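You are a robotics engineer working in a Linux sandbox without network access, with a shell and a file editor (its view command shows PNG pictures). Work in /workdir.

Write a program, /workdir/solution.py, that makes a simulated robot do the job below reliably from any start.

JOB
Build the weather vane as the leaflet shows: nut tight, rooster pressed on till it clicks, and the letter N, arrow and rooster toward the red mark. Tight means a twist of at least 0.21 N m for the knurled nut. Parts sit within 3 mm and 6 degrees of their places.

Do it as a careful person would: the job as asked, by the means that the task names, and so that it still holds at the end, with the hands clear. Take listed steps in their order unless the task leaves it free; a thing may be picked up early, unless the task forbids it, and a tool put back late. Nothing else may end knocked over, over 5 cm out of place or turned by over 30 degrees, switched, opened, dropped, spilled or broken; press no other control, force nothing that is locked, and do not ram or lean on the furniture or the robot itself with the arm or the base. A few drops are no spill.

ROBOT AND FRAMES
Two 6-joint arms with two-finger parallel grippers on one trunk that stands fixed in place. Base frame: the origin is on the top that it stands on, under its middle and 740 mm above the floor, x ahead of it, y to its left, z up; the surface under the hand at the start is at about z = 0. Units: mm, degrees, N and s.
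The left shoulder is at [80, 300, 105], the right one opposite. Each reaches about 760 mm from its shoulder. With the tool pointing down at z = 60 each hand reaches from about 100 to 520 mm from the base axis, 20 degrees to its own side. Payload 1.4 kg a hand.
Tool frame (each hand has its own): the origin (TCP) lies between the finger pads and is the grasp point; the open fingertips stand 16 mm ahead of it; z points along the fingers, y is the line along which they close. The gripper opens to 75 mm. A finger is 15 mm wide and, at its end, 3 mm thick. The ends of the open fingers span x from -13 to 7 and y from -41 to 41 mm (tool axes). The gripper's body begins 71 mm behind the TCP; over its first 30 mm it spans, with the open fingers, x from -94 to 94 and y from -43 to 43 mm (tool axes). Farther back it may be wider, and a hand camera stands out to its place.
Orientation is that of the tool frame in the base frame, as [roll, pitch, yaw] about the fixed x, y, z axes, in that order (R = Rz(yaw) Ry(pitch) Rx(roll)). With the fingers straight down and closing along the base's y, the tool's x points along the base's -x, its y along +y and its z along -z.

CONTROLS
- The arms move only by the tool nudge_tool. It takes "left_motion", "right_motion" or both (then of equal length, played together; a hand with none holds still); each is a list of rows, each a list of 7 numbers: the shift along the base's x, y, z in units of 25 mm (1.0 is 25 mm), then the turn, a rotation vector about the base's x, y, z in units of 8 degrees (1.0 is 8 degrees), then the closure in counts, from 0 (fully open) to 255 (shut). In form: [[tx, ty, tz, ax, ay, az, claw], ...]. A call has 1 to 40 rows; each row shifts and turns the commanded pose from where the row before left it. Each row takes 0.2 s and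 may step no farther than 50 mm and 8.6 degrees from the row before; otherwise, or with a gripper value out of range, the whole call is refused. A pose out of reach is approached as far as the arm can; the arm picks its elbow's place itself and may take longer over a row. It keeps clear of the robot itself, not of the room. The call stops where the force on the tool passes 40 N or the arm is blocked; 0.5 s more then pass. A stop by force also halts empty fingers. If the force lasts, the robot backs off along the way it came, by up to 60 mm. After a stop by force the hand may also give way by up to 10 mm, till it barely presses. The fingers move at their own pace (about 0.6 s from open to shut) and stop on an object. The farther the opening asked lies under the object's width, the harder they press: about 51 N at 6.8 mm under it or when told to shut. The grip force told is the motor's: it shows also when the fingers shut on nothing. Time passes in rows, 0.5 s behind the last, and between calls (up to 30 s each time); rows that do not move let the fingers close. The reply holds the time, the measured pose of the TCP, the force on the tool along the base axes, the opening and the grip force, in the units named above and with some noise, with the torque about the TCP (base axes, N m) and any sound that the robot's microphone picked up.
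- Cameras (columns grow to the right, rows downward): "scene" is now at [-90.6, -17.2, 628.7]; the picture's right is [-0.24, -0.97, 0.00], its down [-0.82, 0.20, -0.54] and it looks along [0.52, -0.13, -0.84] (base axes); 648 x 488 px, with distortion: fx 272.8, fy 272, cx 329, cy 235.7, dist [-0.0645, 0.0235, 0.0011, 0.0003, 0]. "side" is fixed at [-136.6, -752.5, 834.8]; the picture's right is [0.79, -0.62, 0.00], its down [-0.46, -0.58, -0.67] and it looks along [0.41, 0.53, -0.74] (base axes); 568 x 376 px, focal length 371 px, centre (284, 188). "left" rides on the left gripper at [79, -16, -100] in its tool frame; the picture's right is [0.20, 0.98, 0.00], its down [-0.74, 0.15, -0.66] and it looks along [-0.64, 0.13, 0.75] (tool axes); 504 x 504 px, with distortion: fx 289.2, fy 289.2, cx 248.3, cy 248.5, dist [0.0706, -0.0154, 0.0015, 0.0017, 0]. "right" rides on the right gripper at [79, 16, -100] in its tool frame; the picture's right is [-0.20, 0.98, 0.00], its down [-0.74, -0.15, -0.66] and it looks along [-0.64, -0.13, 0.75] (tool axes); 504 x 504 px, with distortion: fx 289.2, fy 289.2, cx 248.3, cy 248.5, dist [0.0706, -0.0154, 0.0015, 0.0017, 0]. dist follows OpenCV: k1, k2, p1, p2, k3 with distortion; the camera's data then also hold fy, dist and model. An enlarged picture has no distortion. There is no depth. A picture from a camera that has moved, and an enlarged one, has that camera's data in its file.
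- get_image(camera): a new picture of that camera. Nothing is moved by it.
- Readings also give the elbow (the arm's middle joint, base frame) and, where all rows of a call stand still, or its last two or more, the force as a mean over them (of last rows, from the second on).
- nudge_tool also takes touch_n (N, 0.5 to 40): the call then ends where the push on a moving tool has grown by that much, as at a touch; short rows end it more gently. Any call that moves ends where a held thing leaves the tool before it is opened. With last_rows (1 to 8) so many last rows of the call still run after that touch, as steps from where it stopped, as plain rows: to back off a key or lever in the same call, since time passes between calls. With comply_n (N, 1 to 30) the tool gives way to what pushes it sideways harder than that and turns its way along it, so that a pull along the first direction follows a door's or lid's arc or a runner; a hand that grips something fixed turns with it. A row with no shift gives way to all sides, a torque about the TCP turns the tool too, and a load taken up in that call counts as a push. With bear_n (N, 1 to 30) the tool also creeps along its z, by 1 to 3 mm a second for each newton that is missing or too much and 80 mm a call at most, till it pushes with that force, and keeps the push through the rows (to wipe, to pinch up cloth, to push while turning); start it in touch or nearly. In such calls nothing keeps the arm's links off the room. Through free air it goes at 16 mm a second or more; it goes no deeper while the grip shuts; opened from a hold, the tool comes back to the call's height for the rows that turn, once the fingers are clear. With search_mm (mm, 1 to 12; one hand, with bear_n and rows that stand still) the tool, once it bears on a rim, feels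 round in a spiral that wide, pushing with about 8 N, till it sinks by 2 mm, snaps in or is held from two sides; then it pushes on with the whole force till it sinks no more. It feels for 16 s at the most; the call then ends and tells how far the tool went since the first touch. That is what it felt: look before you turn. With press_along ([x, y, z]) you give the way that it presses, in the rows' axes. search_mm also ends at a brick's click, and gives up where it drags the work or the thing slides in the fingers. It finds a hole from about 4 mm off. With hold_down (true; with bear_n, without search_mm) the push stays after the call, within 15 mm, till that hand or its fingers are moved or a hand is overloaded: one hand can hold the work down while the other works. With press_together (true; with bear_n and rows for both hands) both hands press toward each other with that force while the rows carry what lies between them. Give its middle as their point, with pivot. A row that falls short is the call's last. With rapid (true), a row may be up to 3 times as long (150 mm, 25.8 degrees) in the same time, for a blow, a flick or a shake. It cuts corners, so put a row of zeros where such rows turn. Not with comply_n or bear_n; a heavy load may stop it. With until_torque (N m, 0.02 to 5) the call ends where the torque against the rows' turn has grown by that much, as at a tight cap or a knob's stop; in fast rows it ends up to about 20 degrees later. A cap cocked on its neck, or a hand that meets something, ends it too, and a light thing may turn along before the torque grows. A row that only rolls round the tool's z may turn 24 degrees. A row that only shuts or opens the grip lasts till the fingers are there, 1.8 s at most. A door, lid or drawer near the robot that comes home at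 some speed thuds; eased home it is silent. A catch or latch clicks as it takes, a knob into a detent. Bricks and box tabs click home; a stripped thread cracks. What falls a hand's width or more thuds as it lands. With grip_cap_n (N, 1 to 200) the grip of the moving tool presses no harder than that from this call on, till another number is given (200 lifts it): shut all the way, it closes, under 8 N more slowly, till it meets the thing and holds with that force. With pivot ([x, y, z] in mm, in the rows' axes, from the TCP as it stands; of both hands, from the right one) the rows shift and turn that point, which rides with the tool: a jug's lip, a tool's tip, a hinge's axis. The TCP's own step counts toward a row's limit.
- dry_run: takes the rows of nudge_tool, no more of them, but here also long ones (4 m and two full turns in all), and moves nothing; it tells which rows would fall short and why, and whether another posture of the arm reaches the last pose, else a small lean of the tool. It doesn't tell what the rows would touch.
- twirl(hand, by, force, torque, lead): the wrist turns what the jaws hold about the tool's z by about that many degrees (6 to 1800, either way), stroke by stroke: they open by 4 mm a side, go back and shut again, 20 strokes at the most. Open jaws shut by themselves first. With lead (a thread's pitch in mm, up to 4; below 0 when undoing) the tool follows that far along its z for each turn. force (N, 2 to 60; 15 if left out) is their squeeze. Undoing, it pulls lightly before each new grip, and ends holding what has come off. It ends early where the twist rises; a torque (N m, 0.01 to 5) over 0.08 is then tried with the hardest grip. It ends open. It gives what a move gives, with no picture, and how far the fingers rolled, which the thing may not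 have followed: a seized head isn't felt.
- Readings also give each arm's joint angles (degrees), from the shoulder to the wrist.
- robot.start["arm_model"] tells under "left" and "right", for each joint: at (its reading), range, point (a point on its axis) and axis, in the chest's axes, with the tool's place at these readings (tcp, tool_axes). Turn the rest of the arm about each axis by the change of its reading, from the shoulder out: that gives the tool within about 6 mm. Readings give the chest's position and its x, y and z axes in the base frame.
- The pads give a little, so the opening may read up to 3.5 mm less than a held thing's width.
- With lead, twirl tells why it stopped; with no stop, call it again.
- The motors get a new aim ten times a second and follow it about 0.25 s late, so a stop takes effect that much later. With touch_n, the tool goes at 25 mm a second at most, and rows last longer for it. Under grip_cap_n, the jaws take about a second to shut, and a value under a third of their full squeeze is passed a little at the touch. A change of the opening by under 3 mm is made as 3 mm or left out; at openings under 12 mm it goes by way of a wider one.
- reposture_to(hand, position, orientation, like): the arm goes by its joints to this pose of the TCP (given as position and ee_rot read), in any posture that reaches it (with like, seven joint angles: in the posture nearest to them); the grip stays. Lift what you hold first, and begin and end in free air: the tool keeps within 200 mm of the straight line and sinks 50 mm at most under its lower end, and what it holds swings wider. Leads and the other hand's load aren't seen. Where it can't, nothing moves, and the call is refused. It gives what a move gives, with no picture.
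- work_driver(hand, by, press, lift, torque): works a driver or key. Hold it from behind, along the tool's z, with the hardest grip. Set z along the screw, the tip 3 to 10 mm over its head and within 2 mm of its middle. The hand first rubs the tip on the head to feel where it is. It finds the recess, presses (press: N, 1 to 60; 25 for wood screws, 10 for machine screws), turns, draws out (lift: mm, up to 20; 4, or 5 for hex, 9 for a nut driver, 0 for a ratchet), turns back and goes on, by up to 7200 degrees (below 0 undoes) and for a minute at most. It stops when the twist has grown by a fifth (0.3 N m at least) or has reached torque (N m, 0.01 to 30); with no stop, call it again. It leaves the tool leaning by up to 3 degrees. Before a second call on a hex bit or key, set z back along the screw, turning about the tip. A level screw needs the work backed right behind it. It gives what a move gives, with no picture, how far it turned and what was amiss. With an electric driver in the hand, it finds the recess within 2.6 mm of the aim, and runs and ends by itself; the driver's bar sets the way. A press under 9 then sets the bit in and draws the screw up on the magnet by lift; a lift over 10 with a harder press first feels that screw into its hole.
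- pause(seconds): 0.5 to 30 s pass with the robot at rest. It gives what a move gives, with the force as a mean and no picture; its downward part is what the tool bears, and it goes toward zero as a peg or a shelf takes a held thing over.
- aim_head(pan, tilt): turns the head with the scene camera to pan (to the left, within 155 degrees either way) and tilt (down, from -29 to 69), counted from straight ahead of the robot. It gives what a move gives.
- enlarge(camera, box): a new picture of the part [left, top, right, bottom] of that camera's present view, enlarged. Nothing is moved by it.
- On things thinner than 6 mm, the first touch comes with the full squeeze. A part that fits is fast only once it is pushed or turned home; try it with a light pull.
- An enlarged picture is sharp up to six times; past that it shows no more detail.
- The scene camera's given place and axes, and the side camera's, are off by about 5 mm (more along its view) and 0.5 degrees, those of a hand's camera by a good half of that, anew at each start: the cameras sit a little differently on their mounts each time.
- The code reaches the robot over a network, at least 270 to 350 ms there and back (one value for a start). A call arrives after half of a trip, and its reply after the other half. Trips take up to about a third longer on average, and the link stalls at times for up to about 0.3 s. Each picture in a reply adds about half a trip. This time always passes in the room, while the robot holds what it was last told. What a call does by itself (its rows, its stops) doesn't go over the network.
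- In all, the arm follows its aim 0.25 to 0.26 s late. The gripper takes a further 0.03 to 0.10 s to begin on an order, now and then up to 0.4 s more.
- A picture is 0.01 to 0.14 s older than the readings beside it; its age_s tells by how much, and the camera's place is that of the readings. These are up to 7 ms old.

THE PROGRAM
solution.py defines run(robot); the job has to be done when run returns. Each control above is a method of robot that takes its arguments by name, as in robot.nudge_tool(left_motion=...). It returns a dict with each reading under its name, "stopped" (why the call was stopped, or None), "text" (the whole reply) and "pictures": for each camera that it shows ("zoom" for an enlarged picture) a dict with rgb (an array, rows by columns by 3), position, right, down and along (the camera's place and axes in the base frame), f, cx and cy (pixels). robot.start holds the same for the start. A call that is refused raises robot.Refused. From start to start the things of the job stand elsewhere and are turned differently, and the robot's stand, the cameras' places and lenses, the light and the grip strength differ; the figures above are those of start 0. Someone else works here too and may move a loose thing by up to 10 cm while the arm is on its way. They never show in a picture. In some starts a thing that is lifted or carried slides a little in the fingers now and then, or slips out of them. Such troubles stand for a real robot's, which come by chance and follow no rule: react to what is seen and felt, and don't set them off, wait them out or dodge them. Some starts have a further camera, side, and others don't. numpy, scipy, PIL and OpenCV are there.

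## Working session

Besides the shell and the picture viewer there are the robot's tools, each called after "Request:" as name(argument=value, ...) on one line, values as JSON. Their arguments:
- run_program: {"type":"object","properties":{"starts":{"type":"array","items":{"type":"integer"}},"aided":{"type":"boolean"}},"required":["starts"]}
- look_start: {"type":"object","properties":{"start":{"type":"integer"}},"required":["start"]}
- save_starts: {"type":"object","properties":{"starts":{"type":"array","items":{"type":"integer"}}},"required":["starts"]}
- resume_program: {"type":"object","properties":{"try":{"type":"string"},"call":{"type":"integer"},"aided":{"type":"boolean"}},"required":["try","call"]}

Start 0 reads:
t: 0.0
left_position: [398.5, 297.9, 134.0]
left_ee_rot: [-179.8, 0.0, -179.8]
left_contact_force: [-1.0, 0.3, -1.1]
left_torque: [-0.02, -0.02, 0.0]
left_finger_gap: 75.0
left_finger_force: 0.0
left_joint angles: [0.2, 25.1, 0.0, 71.8, 83.1, 89.8, 0.4]
left_elbow: [192.1, 300.0, 344.0]
right_position: [396.9, -298.1, 130.9]
right_ee_rot: [179.9, -0.2, 179.9]
right_contact_force: [0.1, -0.8, 0.5]
right_torque: [-0.01, -0.03, 0.01]
right_finger_gap: 75.0
right_finger_force: 0.0
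right_joint angles: [0.2, 24.9, 0.0, 72.8, 82.5, 89.9, 0.4]
right_elbow: [191.0, -299.1, 345.0]
chest position: [-0.2, -0.2, 104.9]
chest axes: [[1.0, 0.0, 0.0], [0.0, 1.0, 0.0], [0.0, 0.0, 1.0]]
head pan, tilt: [-13.9, 57.3]
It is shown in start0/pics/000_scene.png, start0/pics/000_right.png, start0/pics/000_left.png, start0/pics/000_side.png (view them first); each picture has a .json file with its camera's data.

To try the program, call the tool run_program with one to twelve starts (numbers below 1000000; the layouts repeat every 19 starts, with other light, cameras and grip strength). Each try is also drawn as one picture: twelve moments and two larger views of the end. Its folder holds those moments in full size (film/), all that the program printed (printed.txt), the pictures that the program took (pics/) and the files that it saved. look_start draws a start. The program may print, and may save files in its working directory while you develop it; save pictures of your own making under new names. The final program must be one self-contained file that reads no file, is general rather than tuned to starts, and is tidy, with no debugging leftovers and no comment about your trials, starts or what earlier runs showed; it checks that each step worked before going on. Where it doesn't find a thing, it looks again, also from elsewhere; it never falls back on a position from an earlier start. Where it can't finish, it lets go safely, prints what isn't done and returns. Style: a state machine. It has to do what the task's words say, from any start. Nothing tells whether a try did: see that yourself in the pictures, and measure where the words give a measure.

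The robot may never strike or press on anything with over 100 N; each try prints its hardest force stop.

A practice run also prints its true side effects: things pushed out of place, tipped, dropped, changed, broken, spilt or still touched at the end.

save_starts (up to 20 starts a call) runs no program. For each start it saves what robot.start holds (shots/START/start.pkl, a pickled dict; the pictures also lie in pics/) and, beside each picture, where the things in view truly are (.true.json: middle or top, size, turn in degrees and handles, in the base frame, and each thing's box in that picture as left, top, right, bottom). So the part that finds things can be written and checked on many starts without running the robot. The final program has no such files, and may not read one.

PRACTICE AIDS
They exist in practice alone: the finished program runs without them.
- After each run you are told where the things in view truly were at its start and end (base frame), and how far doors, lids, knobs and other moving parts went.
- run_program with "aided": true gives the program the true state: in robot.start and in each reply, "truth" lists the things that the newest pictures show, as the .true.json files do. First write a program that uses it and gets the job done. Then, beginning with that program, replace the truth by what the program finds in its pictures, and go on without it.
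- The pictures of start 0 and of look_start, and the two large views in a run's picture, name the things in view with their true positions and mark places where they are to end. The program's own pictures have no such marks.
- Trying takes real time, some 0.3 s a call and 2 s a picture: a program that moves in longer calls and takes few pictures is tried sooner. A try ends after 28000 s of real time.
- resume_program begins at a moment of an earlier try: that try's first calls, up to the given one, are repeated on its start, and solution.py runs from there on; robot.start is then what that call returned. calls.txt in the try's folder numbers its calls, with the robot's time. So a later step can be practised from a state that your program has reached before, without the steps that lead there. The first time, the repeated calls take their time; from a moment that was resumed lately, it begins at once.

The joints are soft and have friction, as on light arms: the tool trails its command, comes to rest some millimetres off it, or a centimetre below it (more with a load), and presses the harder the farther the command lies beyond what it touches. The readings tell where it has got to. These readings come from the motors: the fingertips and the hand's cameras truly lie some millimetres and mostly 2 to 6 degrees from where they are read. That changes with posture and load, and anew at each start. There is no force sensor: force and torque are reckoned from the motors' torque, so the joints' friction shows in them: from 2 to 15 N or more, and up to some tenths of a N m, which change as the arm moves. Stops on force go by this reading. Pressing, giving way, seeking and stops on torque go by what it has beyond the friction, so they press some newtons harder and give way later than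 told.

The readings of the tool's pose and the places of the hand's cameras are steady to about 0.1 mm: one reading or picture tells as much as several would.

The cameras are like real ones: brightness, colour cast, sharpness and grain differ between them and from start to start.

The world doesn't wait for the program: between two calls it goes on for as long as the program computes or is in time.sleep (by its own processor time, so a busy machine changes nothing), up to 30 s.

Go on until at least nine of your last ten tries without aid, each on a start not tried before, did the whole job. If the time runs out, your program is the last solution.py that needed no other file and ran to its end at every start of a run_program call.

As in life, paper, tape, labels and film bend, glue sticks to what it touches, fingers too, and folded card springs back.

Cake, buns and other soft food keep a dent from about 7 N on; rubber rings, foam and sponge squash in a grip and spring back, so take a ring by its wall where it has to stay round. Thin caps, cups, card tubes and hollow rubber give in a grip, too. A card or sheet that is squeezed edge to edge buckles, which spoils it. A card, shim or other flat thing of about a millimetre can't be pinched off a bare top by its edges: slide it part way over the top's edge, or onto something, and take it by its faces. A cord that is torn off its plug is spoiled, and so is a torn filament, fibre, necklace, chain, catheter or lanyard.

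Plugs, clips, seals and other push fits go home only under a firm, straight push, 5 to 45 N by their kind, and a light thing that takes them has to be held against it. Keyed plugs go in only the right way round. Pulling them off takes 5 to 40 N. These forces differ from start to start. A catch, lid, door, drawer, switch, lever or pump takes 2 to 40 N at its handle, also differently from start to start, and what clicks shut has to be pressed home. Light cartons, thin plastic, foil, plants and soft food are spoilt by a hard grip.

```bash
cd /workdir; ls -laR . | head -50; for f in start0/pics/*.json; do echo $f; cat $f; echo; done; nproc; free -g; python3 -V
```

```text
.:
total 16
drwxr-xr-x  4 agent agent 4096 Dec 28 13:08 .
drwxr-xr-x 22 root  root  4096 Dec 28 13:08 ..
drwxr-xr-x  2 agent agent 4096 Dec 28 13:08 pics
drwxr-xr-x  3 agent agent 4096 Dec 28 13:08 start0

./pics:
total 8
drwxr-xr-x 2 agent agent 4096 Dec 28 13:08 .
drwxr-xr-x 4 agent agent 4096 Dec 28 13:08 ..

./start0:
total 12
drwxr-xr-x 3 agent agent 4096 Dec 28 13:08 .
drwxr-xr-x 4 agent agent 4096 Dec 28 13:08 ..
drwxr-xr-x 2 agent agent 4096 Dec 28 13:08 pics

./start0/pics:
total 1412
drwxr-xr-x 2 agent agent   4096 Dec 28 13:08 .
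drwxr-xr-x 3 agent agent   4096 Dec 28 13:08 ..
-rw-r--r-- 1 agent agent    272 Jan  1  1970 000_left.json
-rw-r--r-- 1 agent agent 272357 Jan  1  1970 000_left.png
-rw-r--r-- 1 agent agent    273 Jan  1  1970 000_right.json
-rw-r--r-- 1 agent agent 277687 Jan  1  1970 000_right.png
-rw-r--r-- 1 agent agent    273 Jan  1  1970 000_scene.json
-rw-r--r-- 1 agent agent 488104 Jan  1  1970 000_scene.png
-rw-r--r-- 1 agent agent    197 Jan  1  1970 000_side.json
-rw-r--r-- 1 agent agent 376329 Jan  1  1970 000_side.png
start0/pics/000_left.json
{"position": [319.4, 282.0, 235.3], "right": [-0.205, 0.9787, -0.003], "down": [0.7372, 0.1564, 0.6574], "along": [0.6439, 0.1326, -0.7536], "f": 289.2, "cx": 248.3, "cy": 248.5, "fy": 289.2, "dist": [0.0706, -0.0154, 0.0015, 0.0017, 0], "model": "radial", "age_s": 0.036}
start0/pics/000_right.json
{"position": [317.9, -282.4, 232.4], "right": [0.2058, 0.9786, 0.0013], "down": [0.7404, -0.1565, 0.6538], "along": [0.64, -0.1335, -0.7567], "f": 289.2, "cx": 248.3, "cy": 248.5, "fy": 289.2, "dist": [0.0706, -0.0154, 0.0015, 0.0017, 0], "model": "radial", "age_s": 0.038}
start0/pics/000_scene.json
{"position": [-90.6, -17.2, 628.7], "right": [-0.2401, -0.9707, 0.0], "down": [-0.8172, 0.2021, -0.5398], "along": [0.524, -0.1296, -0.8418], "f": 272.8, "cx": 329.0, "cy": 235.7, "fy": 272.0, "dist": [-0.0645, 0.0235, 0.0011, 0.0003, 0], "model": "radial", "age_s": 0.041}
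start0/pics/000_side.json
{"position": [-136.6, -752.5, 834.8], "right": [0.7871, -0.6168, 0.0], "down": [-0.4578, -0.5842, -0.6701], "along": [0.4133, 0.5275, -0.7422], "f": 371.1, "cx": 284.0, "cy": 188.0, "age_s": 0.098}
2
               total        used        free      shared  buff/cache   available
Mem:               3           0           3           0           0           3
Swap:              0           0           0
Python 3.13.15
```

View /workdir/start0/pics/000_scene.png

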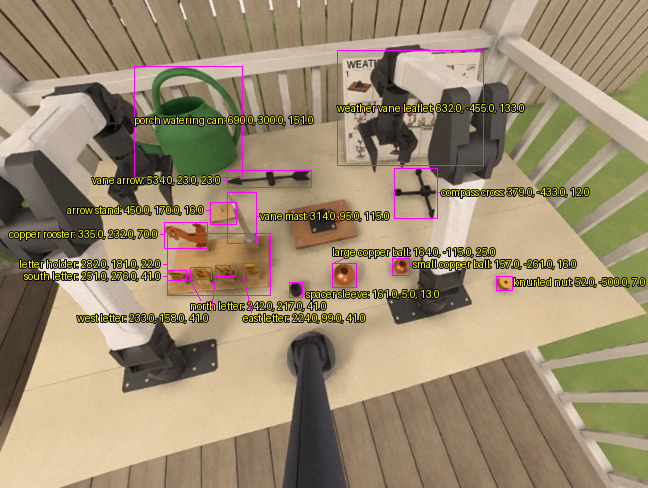

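View /workdir/start0/pics/000_right.png

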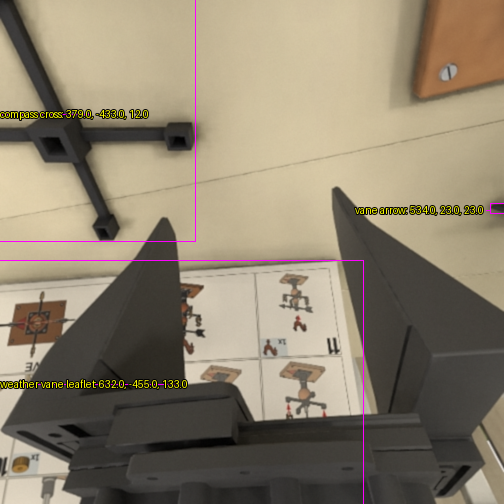

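View /workdir/start0/pics/000_left.png

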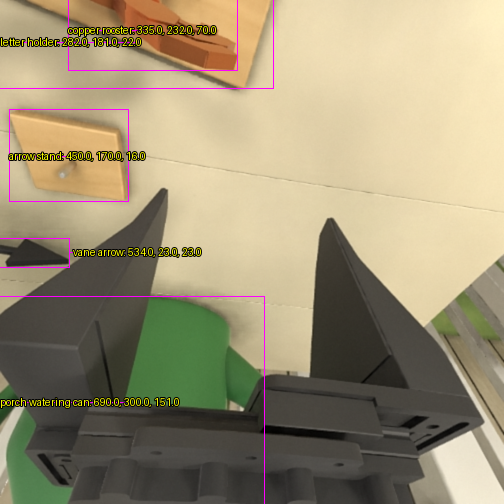

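View /workdir/start0/pics/000_side.png

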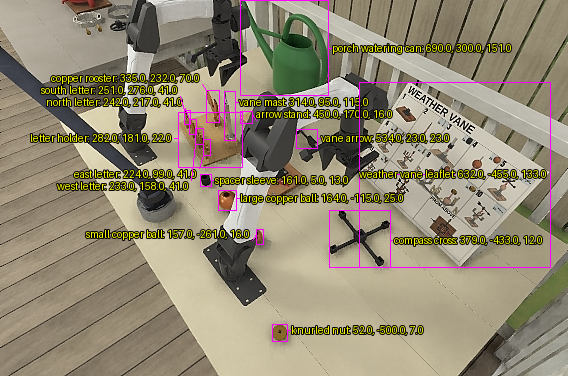

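Request:
save_starts(starts=[0,1,2,3,4,5,6,7,8,9,10,11,12,13,14,15,16,17,18])

```text
shots/0: start.pkl, pics/000_scene.true.json, pics/000_right.true.json, pics/000_left.true.json, pics/000_side.true.json
shots/1: start.pkl, pics/000_scene.true.json, pics/000_right.true.json, pics/000_left.true.json, pics/000_side.true.json
shots/2: start.pkl, pics/000_scene.true.json, pics/000_right.true.json, pics/000_left.true.json, pics/000_side.true.json
shots/3: start.pkl, pics/000_scene.true.json, pics/000_right.true.json, pics/000_left.true.json, pics/000_side.true.json
shots/4: start.pkl, pics/000_scene.true.json, pics/000_right.true.json, pics/000_left.true.json, pics/000_side.true.json
shots/5: start.pkl, pics/000_scene.true.json, pics/000_right.true.json, pics/000_left.true.json, pics/000_side.true.json
shots/6: start.pkl, pics/000_scene.true.json, pics/000_right.true.json, pics/000_left.true.json, pics/000_side.true.json
shots/7: start.pkl, pics/000_scene.true.json, pics/000_right.true.json, pics/000_left.true.json, pics/000_side.true.json
shots/8: start.pkl, pics/000_scene.true.json, pics/000_right.true.json, pics/000_left.true.json, pics/000_side.true.json
shots/9: start.pkl, pics/000_scene.true.json, pics/000_right.true.json, pics/000_left.true.json, pics/000_side.true.json
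shots/10: start.pkl, pics/000_scene.true.json, pics/000_right.true.json, pics/000_left.true.json, pics/000_side.true.json
shots/11: start.pkl, pics/000_scene.true.json, pics/000_right.true.json, pics/000_left.true.json, pics/000_side.true.json
shots/12: start.pkl, pics/000_scene.true.json, pics/000_right.true.json, pics/000_left.true.json, pics/000_side.true.json
shots/13: start.pkl, pics/000_scene.true.json, pics/000_right.true.json, pics/000_left.true.json, pics/000_side.true.json
shots/14: start.pkl, pics/000_scene.true.json, pics/000_right.true.json, pics/000_left.true.json, pics/000_side.true.json
shots/15: start.pkl, pics/000_scene.true.json, pics/000_right.true.json, pics/000_left.true.json, pics/000_side.true.json
shots/16: start.pkl, pics/000_scene.true.json, pics/000_right.true.json, pics/000_left.true.json, pics/000_side.true.json
shots/17: start.pkl, pics/000_scene.true.json, pics/000_right.true.json, pics/000_left.true.json, pics/000_side.true.json
shots/18: start.pkl, pics/000_scene.true.json, pics/000_right.true.json, pics/000_left.true.json, pics/000_side.true.json
```

```bash
cd /workdir; ls -la shots/0 shots/0/pics; cat shots/0/pics/000_scene.true.json; echo; python3 -c "
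import pickle
d=pickle.load(open('shots/0/start.pkl','rb'))
for k,v in d.items():
    if k=='pictures':
        for c,p in v.items():
            print(c,{kk:(vv if kk!='rgb' else vv.shape) for kk,vv in p.items()})
    else: print(k,repr(v))
"; pip list 2>/dev/null
```

```text
shots/0:
total 3060
drwxr-xr-x  3 agent agent    4096 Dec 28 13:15 .
drwxr-xr-x 21 agent agent    4096 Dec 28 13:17 ..
drwxr-xr-x  2 agent agent    4096 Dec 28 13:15 pics
-rw-r--r--  1 agent agent 3118873 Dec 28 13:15 start.pkl

shots/0/pics:
total 1416
drwxr-xr-x 2 agent agent   4096 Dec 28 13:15 .
drwxr-xr-x 3 agent agent   4096 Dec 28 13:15 ..
-rw-r--r-- 1 agent agent    272 Jan  1  1970 000_left.json
-rw-r--r-- 1 agent agent 280235 Jan  1  1970 000_left.png
-rw-r--r-- 1 agent agent   2446 Jan  1  1970 000_left.true.json
-rw-r--r-- 1 agent agent    273 Jan  1  1970 000_right.json
-rw-r--r-- 1 agent agent 285966 Jan  1  1970 000_right.png
-rw-r--r-- 1 agent agent   2397 Jan  1  1970 000_right.true.json
-rw-r--r-- 1 agent agent    273 Jan  1  1970 000_scene.json
-rw-r--r-- 1 agent agent 480780 Jan  1  1970 000_scene.png
-rw-r--r-- 1 agent agent   2772 Jan  1  1970 000_scene.true.json
-rw-r--r-- 1 agent agent    197 Jan  1  1970 000_side.json
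-rw-r--r-- 1 agent agent 352730 Jan  1  1970 000_side.png
-rw-r--r-- 1 agent agent   2768 Jan  1  1970 000_side.true.json
{"time_s": 0.0, "things": [{"name": "vane mast", "centre": [314.0, 95.0, 115.0], "size": [28.0, 28.0, 208.0], "yaw": -99.0, "tilt": 0, "foot_top_z": [11.0, 219.0], "box": [227, 192, 256, 243]}, {"name": "spacer sleeve", "centre": [161.0, 5.0, 13.0], "size": [28.0, 28.0, 25.0], "yaw": 146.0, "tilt": 0, "foot_top_z": [0.0, 25.0], "box": [289, 282, 302, 297]}, {"name": "large copper ball", "centre": [164.0, -115.0, 25.0], "size": [56.0, 56.0, 50.0], "yaw": 89.0, "tilt": 0, "foot_top_z": [0.0, 50.0], "box": [332, 263, 356, 287]}, {"name": "compass cross", "centre": [379.0, -433.0, 12.0], "size": [188.0, 188.0, 24.0], "yaw": -101.0, "tilt": 0, "foot_top_z": [0.0, 24.0], "box": [394, 168, 437, 218]}, {"name": "north letter", "centre": [242.0, 217.0, 41.0], "size": [30.0, 7.0, 56.0], "yaw": -99.0, "tilt": 0, "foot_top_z": [13.0, 69.0], "box": [190, 267, 211, 279]}, {"name": "east letter", "centre": [224.0, 99.0, 41.0], "size": [30.0, 7.0, 56.0], "yaw": -99.0, "tilt": 0, "foot_top_z": [13.0, 69.0], "box": [243, 263, 259, 275]}, {"name": "south letter", "centre": [251.0, 276.0, 41.0], "size": [30.0, 7.0, 56.0], "yaw": -99.0, "tilt": 0, "foot_top_z": [13.0, 69.0], "box": [167, 270, 186, 280]}, {"name": "west letter", "centre": [233.0, 158.0, 41.0], "size": [40.0, 7.0, 56.0], "yaw": -99.0, "tilt": 0, "foot_top_z": [13.0, 69.0], "box": [215, 265, 235, 276]}, {"name": "small copper ball", "centre": [157.0, -261.0, 16.0], "size": [40.0, 40.0, 32.0], "yaw": 141.0, "tilt": 0, "foot_top_z": [0.0, 32.0], "box": [392, 258, 409, 275]}, {"name": "vane arrow", "centre": [534.0, 23.0, 23.0], "size": [257.0, 22.0, 46.0], "yaw": 82.0, "tilt": 0, "foot_top_z": [0.0, 46.0], "box":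 [227, 170, 311, 187]}, {"name": "knurled nut", "centre": [52.0, -500.0, 7.0], "size": [31.0, 31.0, 14.0], "yaw": 145.0, "tilt": 0, "foot_top_z": [0.0, 14.0], "box": [496, 276, 512, 290]}, {"name": "copper rooster", "centre": [335.0, 232.0, 70.0], "size": [102.0, 8.0, 112.0], "yaw": -99.0, "tilt": 0, "foot_top_z": [14.0, 126.0], "box": [164, 222, 207, 248]}, {"name": "arrow stand", "centre": [450.0, 170.0, 16.0], "size": [70.0, 60.0, 32.0], "yaw": -90.0, "tilt": 0, "foot_top_z": [0.0, 32.0], "box": [210, 202, 236, 224]}, {"name": "letter holder", "centre": [282.0, 181.0, 22.0], "size": [250.0, 150.0, 43.0], "yaw": -99.0, "tilt": 0, "foot_top_z": [0.0, 43.0], "box": [167, 233, 270, 295]}, {"name": "weather vane leaflet", "centre": [632.0, -455.0, 133.0], "size": [420.0, 193.0, 265.0], "yaw": -96.0, "tilt": 0, "foot_top_z": [0.0, 265.0], "box": [337, 50, 483, 165]}, {"name": "porch watering can", "centre": [690.0, 300.0, 151.0], "size": [459.0, 148.0, 302.0], "yaw": -85.0, "tilt": 0, "foot_top_z": [0.0, 302.0], "handles": [[699.0, 200.0, 289.0]], "box": [134, 66, 242, 177]}]}
stopped None
text 't: 0.0\nleft_position: [398.5, 297.9, 134.0]\nleft_ee_rot: [-179.8, 0.0, -179.8]\nleft_contact_force: [-1.0, 0.3, -1.1]\nleft_torque: [-0.02, -0.02, 0.0]\nleft_finger_gap: 75.0\nleft_finger_force: 0.0\nleft_joint angles: [0.2, 25.1, 0.0, 71.8, 83.1, 89.8, 0.4]\nleft_elbow: [192.1, 300.0, 344.0]\nright_position: [396.9, -298.1, 130.9]\nright_ee_rot: [179.9, -0.2, 179.9]\nright_contact_force: [0.1, -0.8, 0.5]\nright_torque: [-0.01, -0.03, 0.01]\nright_finger_gap: 75.0\nright_finger_force: 0.0\nright_joint angles: [0.2, 24.9, 0.0, 72.8, 82.5, 89.9, 0.4]\nright_elbow: [191.0, -299.1, 345.0]\nchest position: [-0.2, -0.2, 104.9]\nchest axes: [[1.0, 0.0, 0.0], [0.0, 1.0, 0.0], [0.0, 0.0, 1.0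]]\nhead pan, tilt: [-13.9, 57.3]'
t 0.0
left_position [398.5, 297.9, 134.0]
left_ee_rot [-179.8, 0.0, -179.8]
left_contact_force [-1.0, 0.3, -1.1]
left_torque [-0.02, -0.02, 0.0]
left_finger_gap 75.0
left_finger_force 0.0
left_joint angles [0.2, 25.1, 0.0, 71.8, 83.1, 89.8, 0.4]
left_elbow [192.1, 300.0, 344.0]
right_position [396.9, -298.1, 130.9]
right_ee_rot [179.9, -0.2, 179.9]
right_contact_force [0.1, -0.8, 0.5]
right_torque [-0.01, -0.03, 0.01]
right_finger_gap 75.0
right_finger_force 0.0
right_joint angles [0.2, 24.9, 0.0, 72.8, 82.5, 89.9, 0.4]
right_elbow [191.0, -299.1, 345.0]
chest position [-0.2, -0.2, 104.9]
chest axes [[1.0, 0.0, 0.0], [0.0, 1.0, 0.0], [0.0, 0.0, 1.0]]
head pan, tilt [-13.9, 57.3]
scene {'position': array([-90.6, -17.2, 628.7]), 'right': array([-0.2401, -0.9707,  0.    ]), 'down': array([-0.8172,  0.2021, -0.5398]), 'along': array([ 0.524 , -0.1296, -0.8418]), 'f': 272.8, 'cx': 329.0, 'cy': 235.7, 'fy': 272.0, 'dist': array([-0.0645,  0.0235,  0.0011,  0.0003,  0.    ]), 'model': 'radial', 'age_s': 0.041, 'rgb': (488, 648, 3)}
right {'position': array([ 317.9, -282.4,  232.4]), 'right': array([0.2058, 0.9786, 0.0013]), 'down': array([ 0.7404, -0.1565,  0.6538]), 'along': array([ 0.64  , -0.1335, -0.7567]), 'f': 289.2, 'cx': 248.3, 'cy': 248.5, 'fy': 289.2, 'dist': array([ 0.0706, -0.0154,  0.0015,  0.0017,  0.    ]), 'model': 'radial', 'age_s': 0.038, 'rgb': (504, 504, 3)}
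left {'position': array([319.4, 282. , 235.3]), 'right': array([-0.205 ,  0.9787, -0.003 ]), 'down': array([0.7372, 0.1564, 0.6574]), 'along': array([ 0.6439,  0.1326, -0.7536]), 'f': 289.2, 'cx': 248.3, 'cy': 248.5, 'fy': 289.2, 'dist': array([ 0.0706, -0.0154,  0.0015,  0.0017,  0.    ]), 'model': 'radial', 'age_s': 0.036, 'rgb': (504, 504, 3)}
side {'position': array([-136.6, -752.5,  834.8]), 'right': array([ 0.7871, -0.6168,  0.    ]), 'down': array([-0.4578, -0.5842, -0.6701]), 'along': array([ 0.4133,  0.5275, -0.7422]), 'f': 371.1, 'cx': 284.0, 'cy': 188.0, 'age_s': 0.098, 'rgb': (376, 568, 3)}
arm_model {'left': {'at': [0.2, 25.07, 0.0, 71.78, 83.12, 89.84, 0.36], 'range': [[-148.0, 173.0], [-88.0, 118.0], [0.0, 0.0], [2.0, 175.0], [-88.0, 88.0], [2.0, 178.0], [-118.0, 118.0]], 'point': [[60.0, 300.0, -40.9], [80.0, 299.9, 0.0], [80.0, 299.9, 0.0], [191.8, 299.5, 239.2], [442.2, 298.6, 269.5], [481.8, 298.5, 195.6], [442.3, 298.5, 160.2]], 'axis': [[0.0, 0.0, -1.0], [0.0036, 1.0, 0.0], [0.0, 0.0, 0.0], [0.0036, 1.0, 0.0], [0.0036, 1.0, 0.0], [1.0, -0.0036, 0.0006], [-0.0006, 0.0028, 1.0]], 'slides': [False, False, False, False, False, False, False], 'tcp': [398.4, 298.0, 29.2], 'tool_axes': [[-1.0, -0.0028, -0.0006], [-0.0028, 1.0, -0.0028], [0.0006, -0.0028, -1.0]]}, 'right': {'at': [0.24, 24.89, 0.0, 72.81, 82.54, 89.9, 0.36], 'range': [[-148.0, 173.0], [-88.0, 118.0], [0.0, 0.0], [2.0, 175.0], [-88.0, 88.0], [2.0, 178.0], [-118.0, 118.0]], 'point': [[60.0, -300.0, -40.9], [80.0, -299.9, 0.0], [80.0, -299.9, 0.0], [191.1, -299.4, 239.5], [441.9, -298.4, 266.1], [481.1, -298.2, 192.0], [441.5, -298.3, 156.8]], 'axis': [[0.0, 0.0, 1.0], [-0.0042, 1.0, 0.0], [0.0, 0.0, 0.0], [-0.0042, 1.0, 0.0], [-0.0042, 1.0, 0.0], [-1.0, -0.0042, 0.0042], [-0.0042, 0.0018, -1.0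]], 'slides': [False, False, False, False, False, False, False], 'tcp': [396.9, -298.0, 26.0], 'tool_axes': [[-1.0, 0.0021, 0.0042], [0.0021, 1.0, 0.0018], [-0.0042, 0.0018, -1.0]]}}
```

```bash
cd /workdir; mkdir -p v; python3 -c "
import cv2,numpy as np
ims=[cv2.resize(cv2.imread(f'shots/{s}/pics/000_scene.png'),(648,488)) for s in range(19)]
for k in range(0,18,6):
    cv2.imwrite(f'v/scenes{k}.png',np.vstack([np.hstack(ims[k:k+3]),np.hstack(ims[k+3:k+6])]))
"
```

```text
(no output)
```

View /workdir/v/scenes0.png

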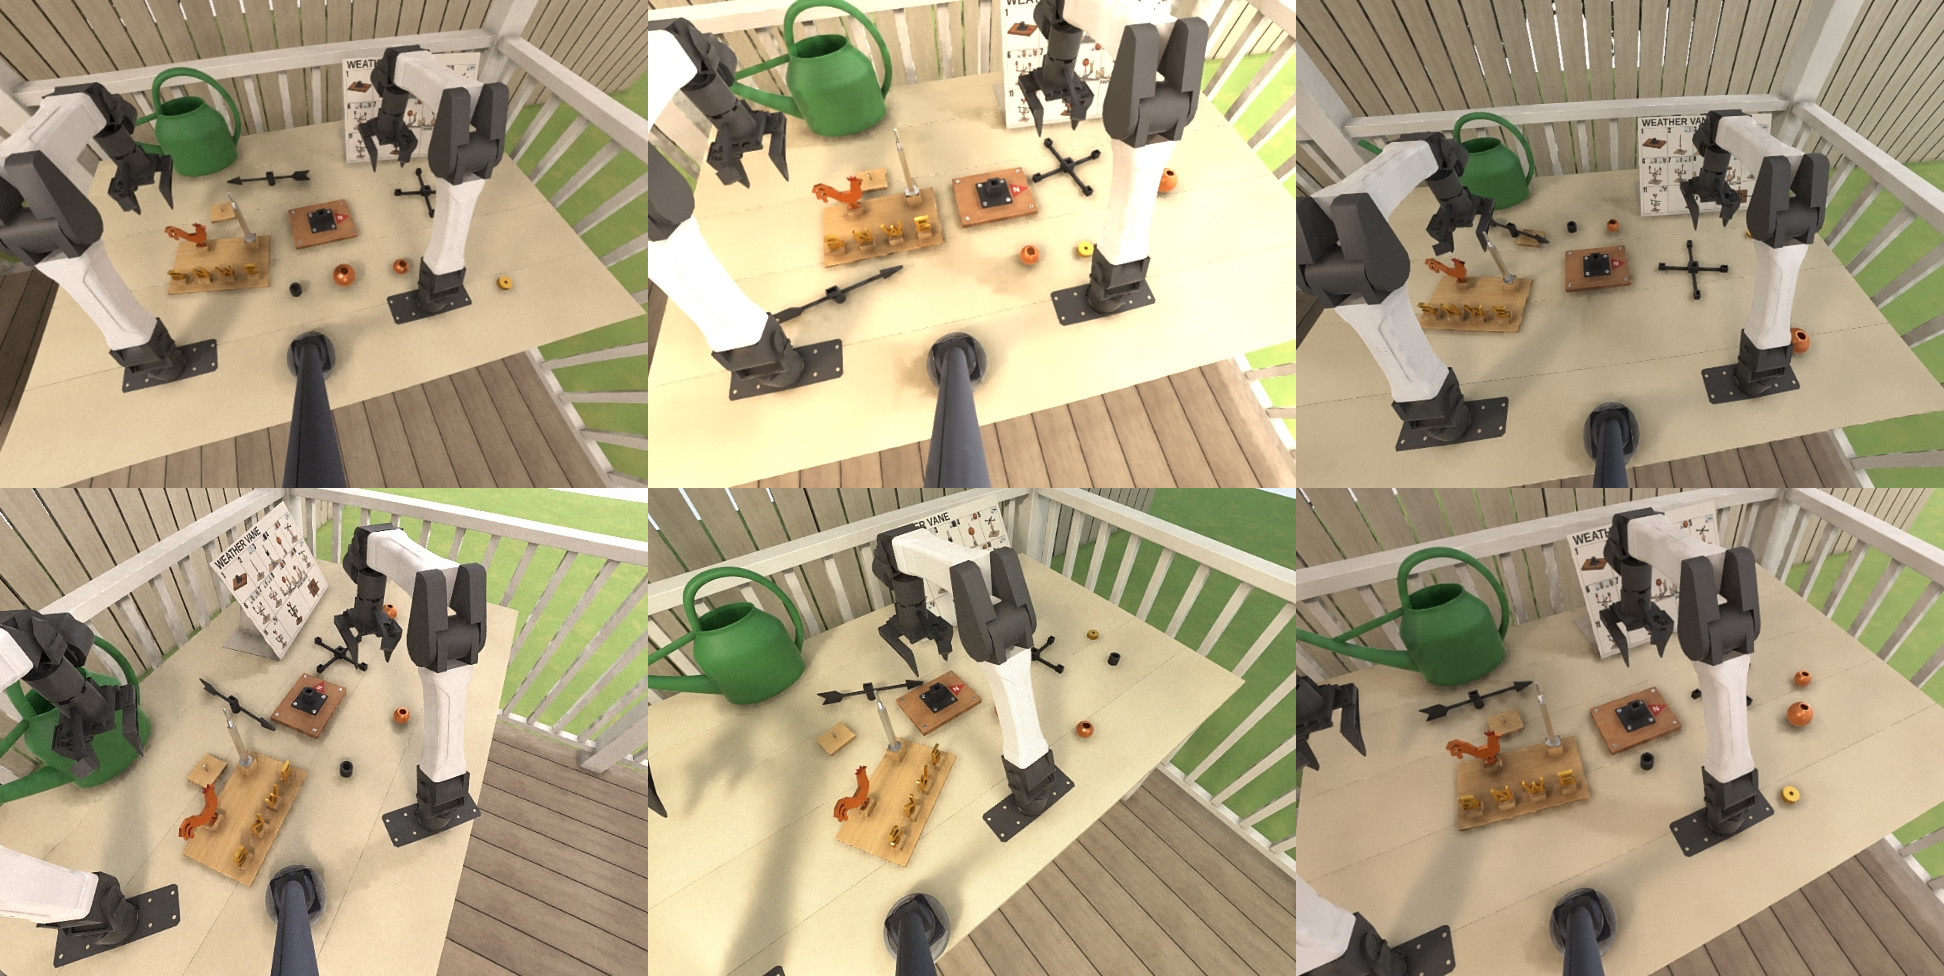

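View /workdir/v/scenes6.png

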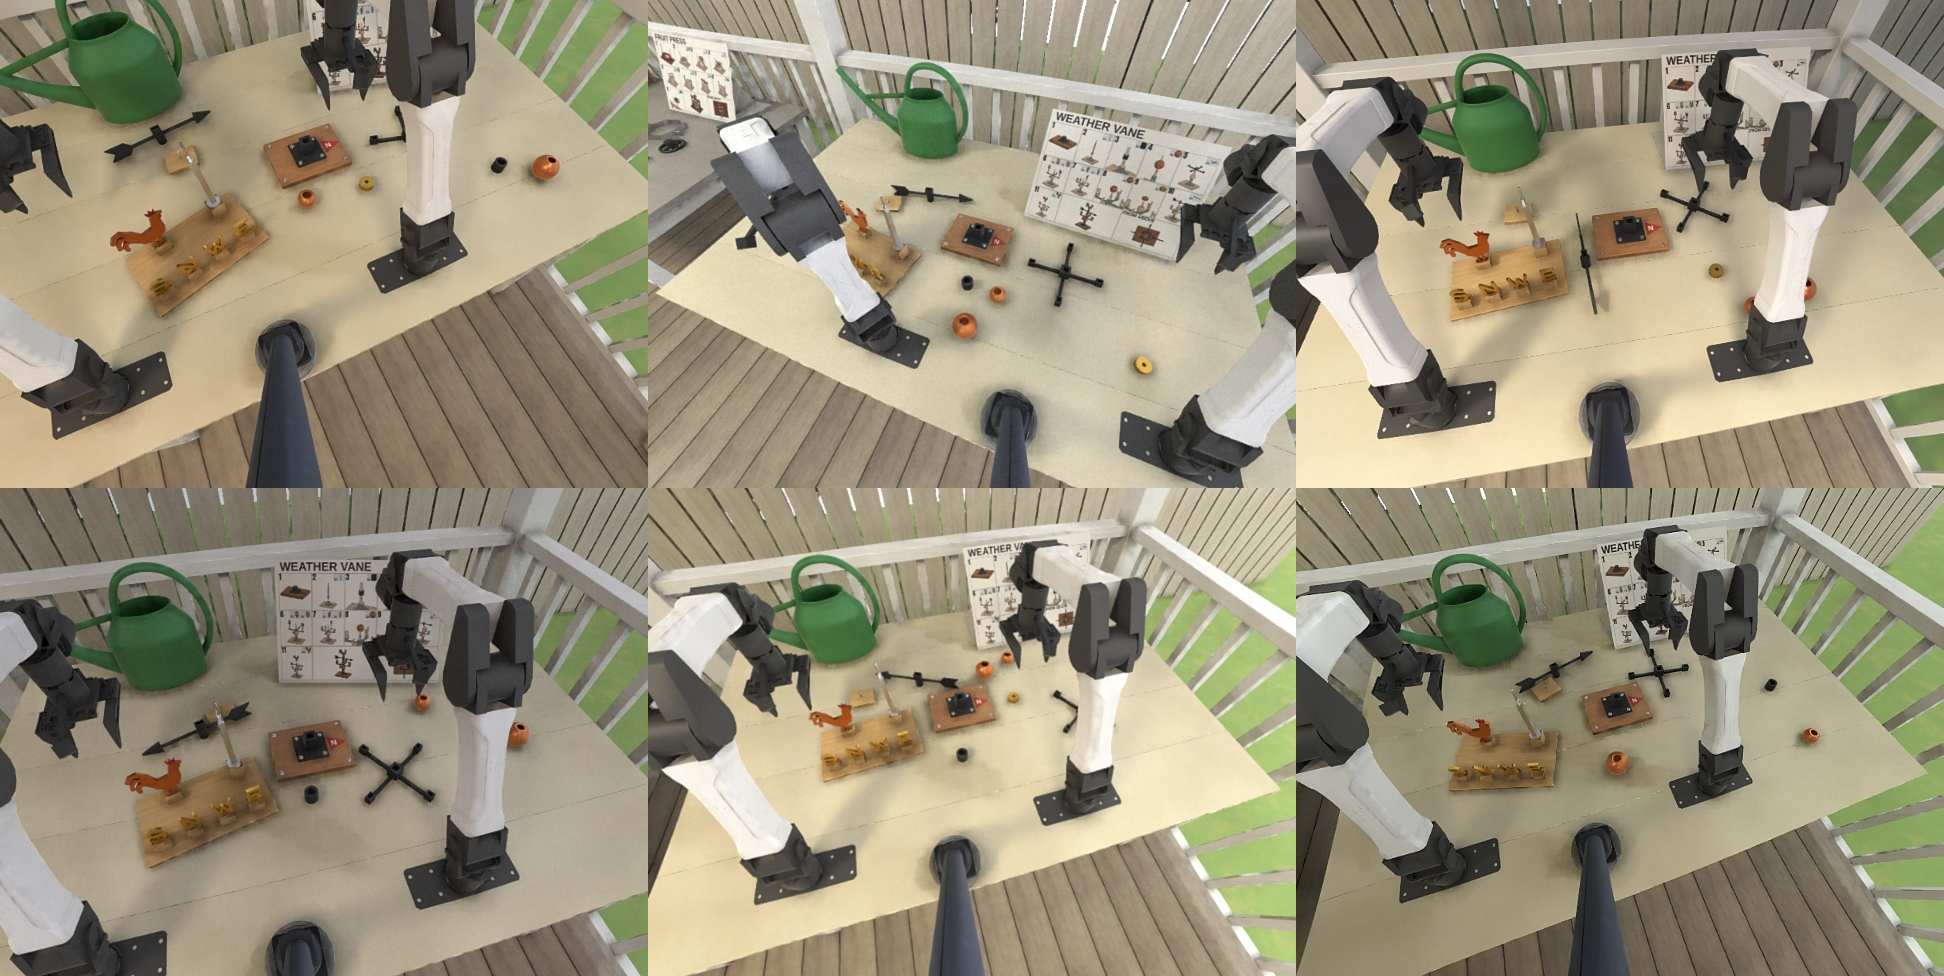

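```bash
cd /workdir; cat > solution.py <<'EOF'
import json
def run(robot):
    print([m for m in dir(robot) if not m.startswith('_')])
    boxes=[[375,100,590,262],[385,120,495,202],[475,130,585,212],[375,165,485,247],[465,185,575,262],
           [280,195,388,276],[375,235,483,316],[285,265,393,346],[230,160,338,241],[180,185,288,266],[440,325,548,406]]
    for b in boxes:
        r=robot.enlarge(camera='scene',box=b)
        z=r['pictures']['zoom']
        print(b,z['rgb'].shape,{k:v for k,v in z.items() if k!='rgb'}, r.get('t'))
    print(r['text'])
    print(r.keys())
    print(json.dumps(robot.start.get('truth'),indent=0)[:200])
EOF
```

```text
(no output)
```

Request:
run_program(starts=[7], aided=true)

```text
start 7: the program ran to its end; ended at 6 s after 11 calls; force stops 0; side effects: none; picture: runs/002_start7/film.png
truly, at the start (base frame, mm): vane mast middle [268.0, 372.0, 115.0], turned -101.0 degrees; spacer sleeve middle [247.0, 175.0, 13.0], turned 52.0 degrees; large copper ball middle [140.0, 139.0, 25.0], turned -111.0 degrees; compass cross middle [361.0, -42.0, 12.0], turned -90.0 degrees; north letter middle [200.0, 497.0, 41.0], turned -101.0 degrees; east letter middle [178.0, 379.0, 41.0], turned -101.0 degrees; south letter middle [211.0, 556.0, 41.0], turned -101.0 degrees; west letter middle [189.0, 438.0, 41.0], turned -101.0 degrees; small copper ball middle [241.0, 97.0, 16.0], turned 46.0 degrees; vane arrow middle [490.0, 387.0, 23.0], turned -80.0 degrees; knurled nut middle [191.0, -235.0, 7.0], turned 118.0 degrees; copper rooster middle [294.0, 509.0, 70.0], turned -101.0 degrees; letter holder middle [239.0, 459.0, 22.0], turned -101.0 degrees; weather vane leaflet middle [606.0, -110.0, 133.0], turned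 -93.0 degrees; arrow stand middle [424.0, 503.0, 16.0], turned -71.0 degrees
truly, at the end (base frame, mm): vane mast middle [268.0, 372.0, 115.0], turned -101.0 degrees; spacer sleeve middle [247.0, 175.0, 13.0], turned 52.0 degrees; large copper ball middle [140.0, 139.0, 25.0], turned -111.0 degrees; compass cross middle [361.0, -42.0, 12.0], turned -90.0 degrees; north letter middle [200.0, 497.0, 41.0], turned -101.0 degrees; east letter middle [178.0, 379.0, 41.0], turned -101.0 degrees; south letter middle [211.0, 556.0, 41.0], turned -101.0 degrees; west letter middle [189.0, 438.0, 41.0], turned -101.0 degrees; small copper ball middle [241.0, 97.0, 16.0], turned 46.0 degrees; vane arrow middle [490.0, 387.0, 23.0], turned -80.0 degrees; knurled nut middle [191.0, -235.0, 7.0], turned 118.0 degrees; copper rooster middle [294.0, 509.0, 70.0], turned -101.0 degrees; letter holder middle [239.0, 459.0, 22.0], turned -101.0 degrees; weather vane leaflet middle [606.0, -110.0, 133.0], turned -93.0 degrees; arrow stand middle [424.0, 503.0, 16.0], turned -71.0 degrees
48, 3) {'position': array([-86.6,  27.3, 637. ]), 'right': array([ 0.3481, -0.9375,  0.    ]), 'down': array([-0.7285, -0.2705, -0.6294]), 'along': array([ 0.59  ,  0.2191, -0.7771]), 'f': 1677.3, 'cx': -264.3, 'cy': 418.9, 'age_s': 0.097} None
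[465, 185, 575, 262] (488, 648, 3) {'position': array([-86.6,  27.3, 637. ]), 'right': array([ 0.3481, -0.9375,  0.    ]), 'down': array([-0.7285, -0.2705, -0.6294]), 'along': array([ 0.59  ,  0.2191, -0.7771]), 'f': 1615.2, 'cx': -760.5, 'cy': 315.5, 'age_s': 0.071} None
[280, 195, 388, 276] (488, 648, 3) {'position': array([-86.6,  27.3, 637. ]), 'right': array([ 0.3481, -0.9375,  0.    ]), 'down': array([-0.7285, -0.2705, -0.6294]), 'along': array([ 0.59  ,  0.2191, -0.7771]), 'f': 1750.0, 'cx': 293.7, 'cy': 245.0, 'age_s': 0.078} None
[375, 235, 483, 316] (488, 648, 3) {'position': array([-86.6,  27.3, 637. ]), 'right': array([ 0.3481, -0.9375,  0.    ]), 'down': array([-0.7285, -0.2705, -0.6294]), 'along': array([ 0.59  ,  0.2191, -0.7771]), 'f': 1710.2, 'cx': -269.5, 'cy': 6.4, 'age_s': 0.076} None
[285, 265, 393, 346] (488, 648, 3) {'position': array([-86.6,  27.3, 637. ]), 'right': array([ 0.3481, -0.9375,  0.    ]), 'down': array([-0.7285, -0.2705, -0.6294]), 'along': array([ 0.59  ,  0.2191, -0.7771]), 'f': 1732.6, 'cx': 263.9, 'cy': -174.1, 'age_s': 0.096} None
[230, 160, 338, 241] (488, 648, 3) {'position': array([-86.6,  27.3, 637. ]), 'right': array([ 0.3481, -0.9375,  0.    ]), 'down': array([-0.7285, -0.2705, -0.6294]), 'along': array([ 0.59  ,  0.2191, -0.7771]), 'f': 1736.0, 'cx': 594.2, 'cy': 456.0, 'age_s': 0.077} None
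[180, 185, 288, 266] (488, 648, 3) {'position': array([-86.6,  27.3, 637. ]), 'right': array([ 0.3481, -0.9375,  0.    ]), 'down': array([-0.7285, -0.2705, -0.6294]), 'along': array([ 0.59  ,  0.2191, -0.7771]), 'f': 1712.9, 'cx': 888.2, 'cy': 305.3, 'age_s': 0.095} None
[440, 325, 548, 406] (488, 648, 3) {'position': array([-86.6,  27.3, 637. ]), 'right': array([ 0.3481, -0.9375,  0.    ]), 'down': array([-0.7285, -0.2705, -0.6294]), 'along': array([ 0.59  ,  0.2191, -0.7771]), 'f': 1645.7, 'cx': -632.5, 'cy': -509.9, 'age_s': 0.075} None
5.62 times; it has an f, cx and cy of its own
dict_keys(['stopped', 'text', '5.62 times; it has an f, cx and cy of its own', 'truth', 'pictures'])
[
{
"name": "vane mast",
"centre": [
268.0,
372.0,
115.0
],
"size": [
28.0,
28.0,
208.0
],
"yaw": -101.0,
"tilt": 0,
"foot_top_z": [
11.0,
219.0
]
},
{
"name": "spacer sleeve",
"centre": [
247.0,
175.
```

```bash
cd /workdir; ls -R runs | head -70; cat runs/002_start7/calls.txt; head -c 1500 runs/002_start7/printed.txt
```

```text
runs:
002_start7

runs/002_start7:
calls.txt
film
film.png
pics
printed.txt
solution.py

runs/002_start7/film:
00_0s.png
01_0s.png
02_0s.png
03_5s.png
04_5s.png
05_5s.png
06_5s.png
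07_5s.png
08_5s.png
09_6s.png
10_6s.png
11_6s.png

runs/002_start7/pics:
000_left.json
000_left.png
000_right.json
000_right.png
000_scene.json
000_scene.png
000_side.json
000_side.png
001_zoom.json
001_zoom.png
002_zoom.json
002_zoom.png
003_zoom.json
003_zoom.png
004_zoom.json
004_zoom.png
005_zoom.json
005_zoom.png
006_zoom.json
006_zoom.png
007_zoom.json
007_zoom.png
008_zoom.json
008_zoom.png
009_zoom.json
009_zoom.png
010_zoom.json
010_zoom.png
012_zoom.json
012_zoom.png
1 0.2 s enlarge
2 0.8 s enlarge
3 1.3 s enlarge
4 1.8 s enlarge
5 2.3 s enlarge
6 2.9 s enlarge
7 3.4 s enlarge
8 4.0 s enlarge
9 4.6 s enlarge
10 5.1 s enlarge
11 5.7 s enlarge
['Refused', 'start']
[375, 100, 590, 262] (488, 648, 3) {'position': array([-86.6,  27.3, 637. ]), 'right': array([ 0.3481, -0.9375,  0.    ]), 'down': array([-0.7285, -0.2705, -0.6294]), 'along': array([ 0.59  ,  0.2191, -0.7771]), 'f': 837.0, 'cx': -131.9, 'cy': 408.9, 'age_s': 0.071} None
[385, 120, 495, 202] (488, 648, 3) {'position': array([-86.6,  27.3, 637. ]), 'right': array([ 0.3481, -0.9375,  0.    ]), 'down': array([-0.7285, -0.2705, -0.6294]), 'along': array([ 0.59  ,  0.2191, -0.7771]), 'f': 1658.2, 'cx': -318.4, 'cy': 678.1, 'age_s': 0.085} None
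[475, 130, 585, 212] (488, 648, 3) {'position': array([-86.6,  27.3, 637. ]), 'right': array([ 0.3481, -0.9375,  0.    ]), 'down': array([-0.7285, -0.2705, -0.6294]), 'along': array([ 0.59  ,  0.2191, -0.7771]), 'f': 1599.8, 'cx': -810.2, 'cy': 613.1, 'age_s': 0.099} None
[375, 165, 485, 247] (488, 648, 3) {'position': array([-86.6,  27.3, 637. ]), 'right': array([ 0.3481, -0.9375,  0.    ]), 'down': array([-0.7285, -0.2705, -0.6294]), 'along': array([ 0.59  ,  0.2191, -0.7771]), 'f': 1677.3, 'cx': -264.3, 'cy': 418.9, 'age_s': 0.097} None
[465, 185, 575, 262] (488, 648, 3) {'position': array([-86.6,  27.3, 637. ]), 'right': array([ 0.3481, -0.9375,  0.    ]), 'down': array([-0.7285, -0.2705, -0.6294]), 'along': array([ 0.59  ,  0.2191, -0.7771]), 'f': 1615.2, 'cx': -760.5, 'cy': 315.5, 'age_s': 0.071} None
[280, 195, 388, 276] (488, 648, 3) {'position': array([-86.6,  27.3, 637. ]), 'right': array([ 0.3481, -0.9375,  0.
```

```bash
cd /workdir; cat > mont.py <<'EOF'
import sys,cv2,numpy as np,glob,os
def mont(files,out,cols=3,w=None,label=True):
    ims=[]
    for f in files:
        im=cv2.imread(f) if isinstance(f,str) else f.copy()
        if w: im=cv2.resize(im,(w,int(im.shape[0]*w/im.shape[1])),interpolation=cv2.INTER_AREA)
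        if label and isinstance(f,str): cv2.putText(im,os.path.basename(f)[:-4],(4,16),0,0.5,(0,0,255),1,cv2.LINE_AA)
        ims.append(im)
    H=max(i.shape[0] for i in ims);W=max(i.shape[1] for i in ims)
    rows=(len(ims)+cols-1)//cols
    M=np.zeros((rows*H,cols*W,3),np.uint8)
    for k,im in enumerate(ims):
        r,c=divmod(k,cols);M[r*H:r*H+im.shape[0],c*W:c*W+im.shape[1]]=im
    cv2.imwrite(out,M)
if __name__=='__main__':
    mont(sys.argv[4:],sys.argv[1],int(sys.argv[2]),int(sys.argv[3]) or None)
EOF
P=runs/002_start7/pics; python3 mont.py v/a.png 2 0 $P/002_zoom.png $P/003_zoom.png $P/004_zoom.png $P/005_zoom.png; python3 mont.py v/b.png 3 0 $P/00[6-9]_zoom.png $P/01*_zoom.png
```

```text
(no output)
```

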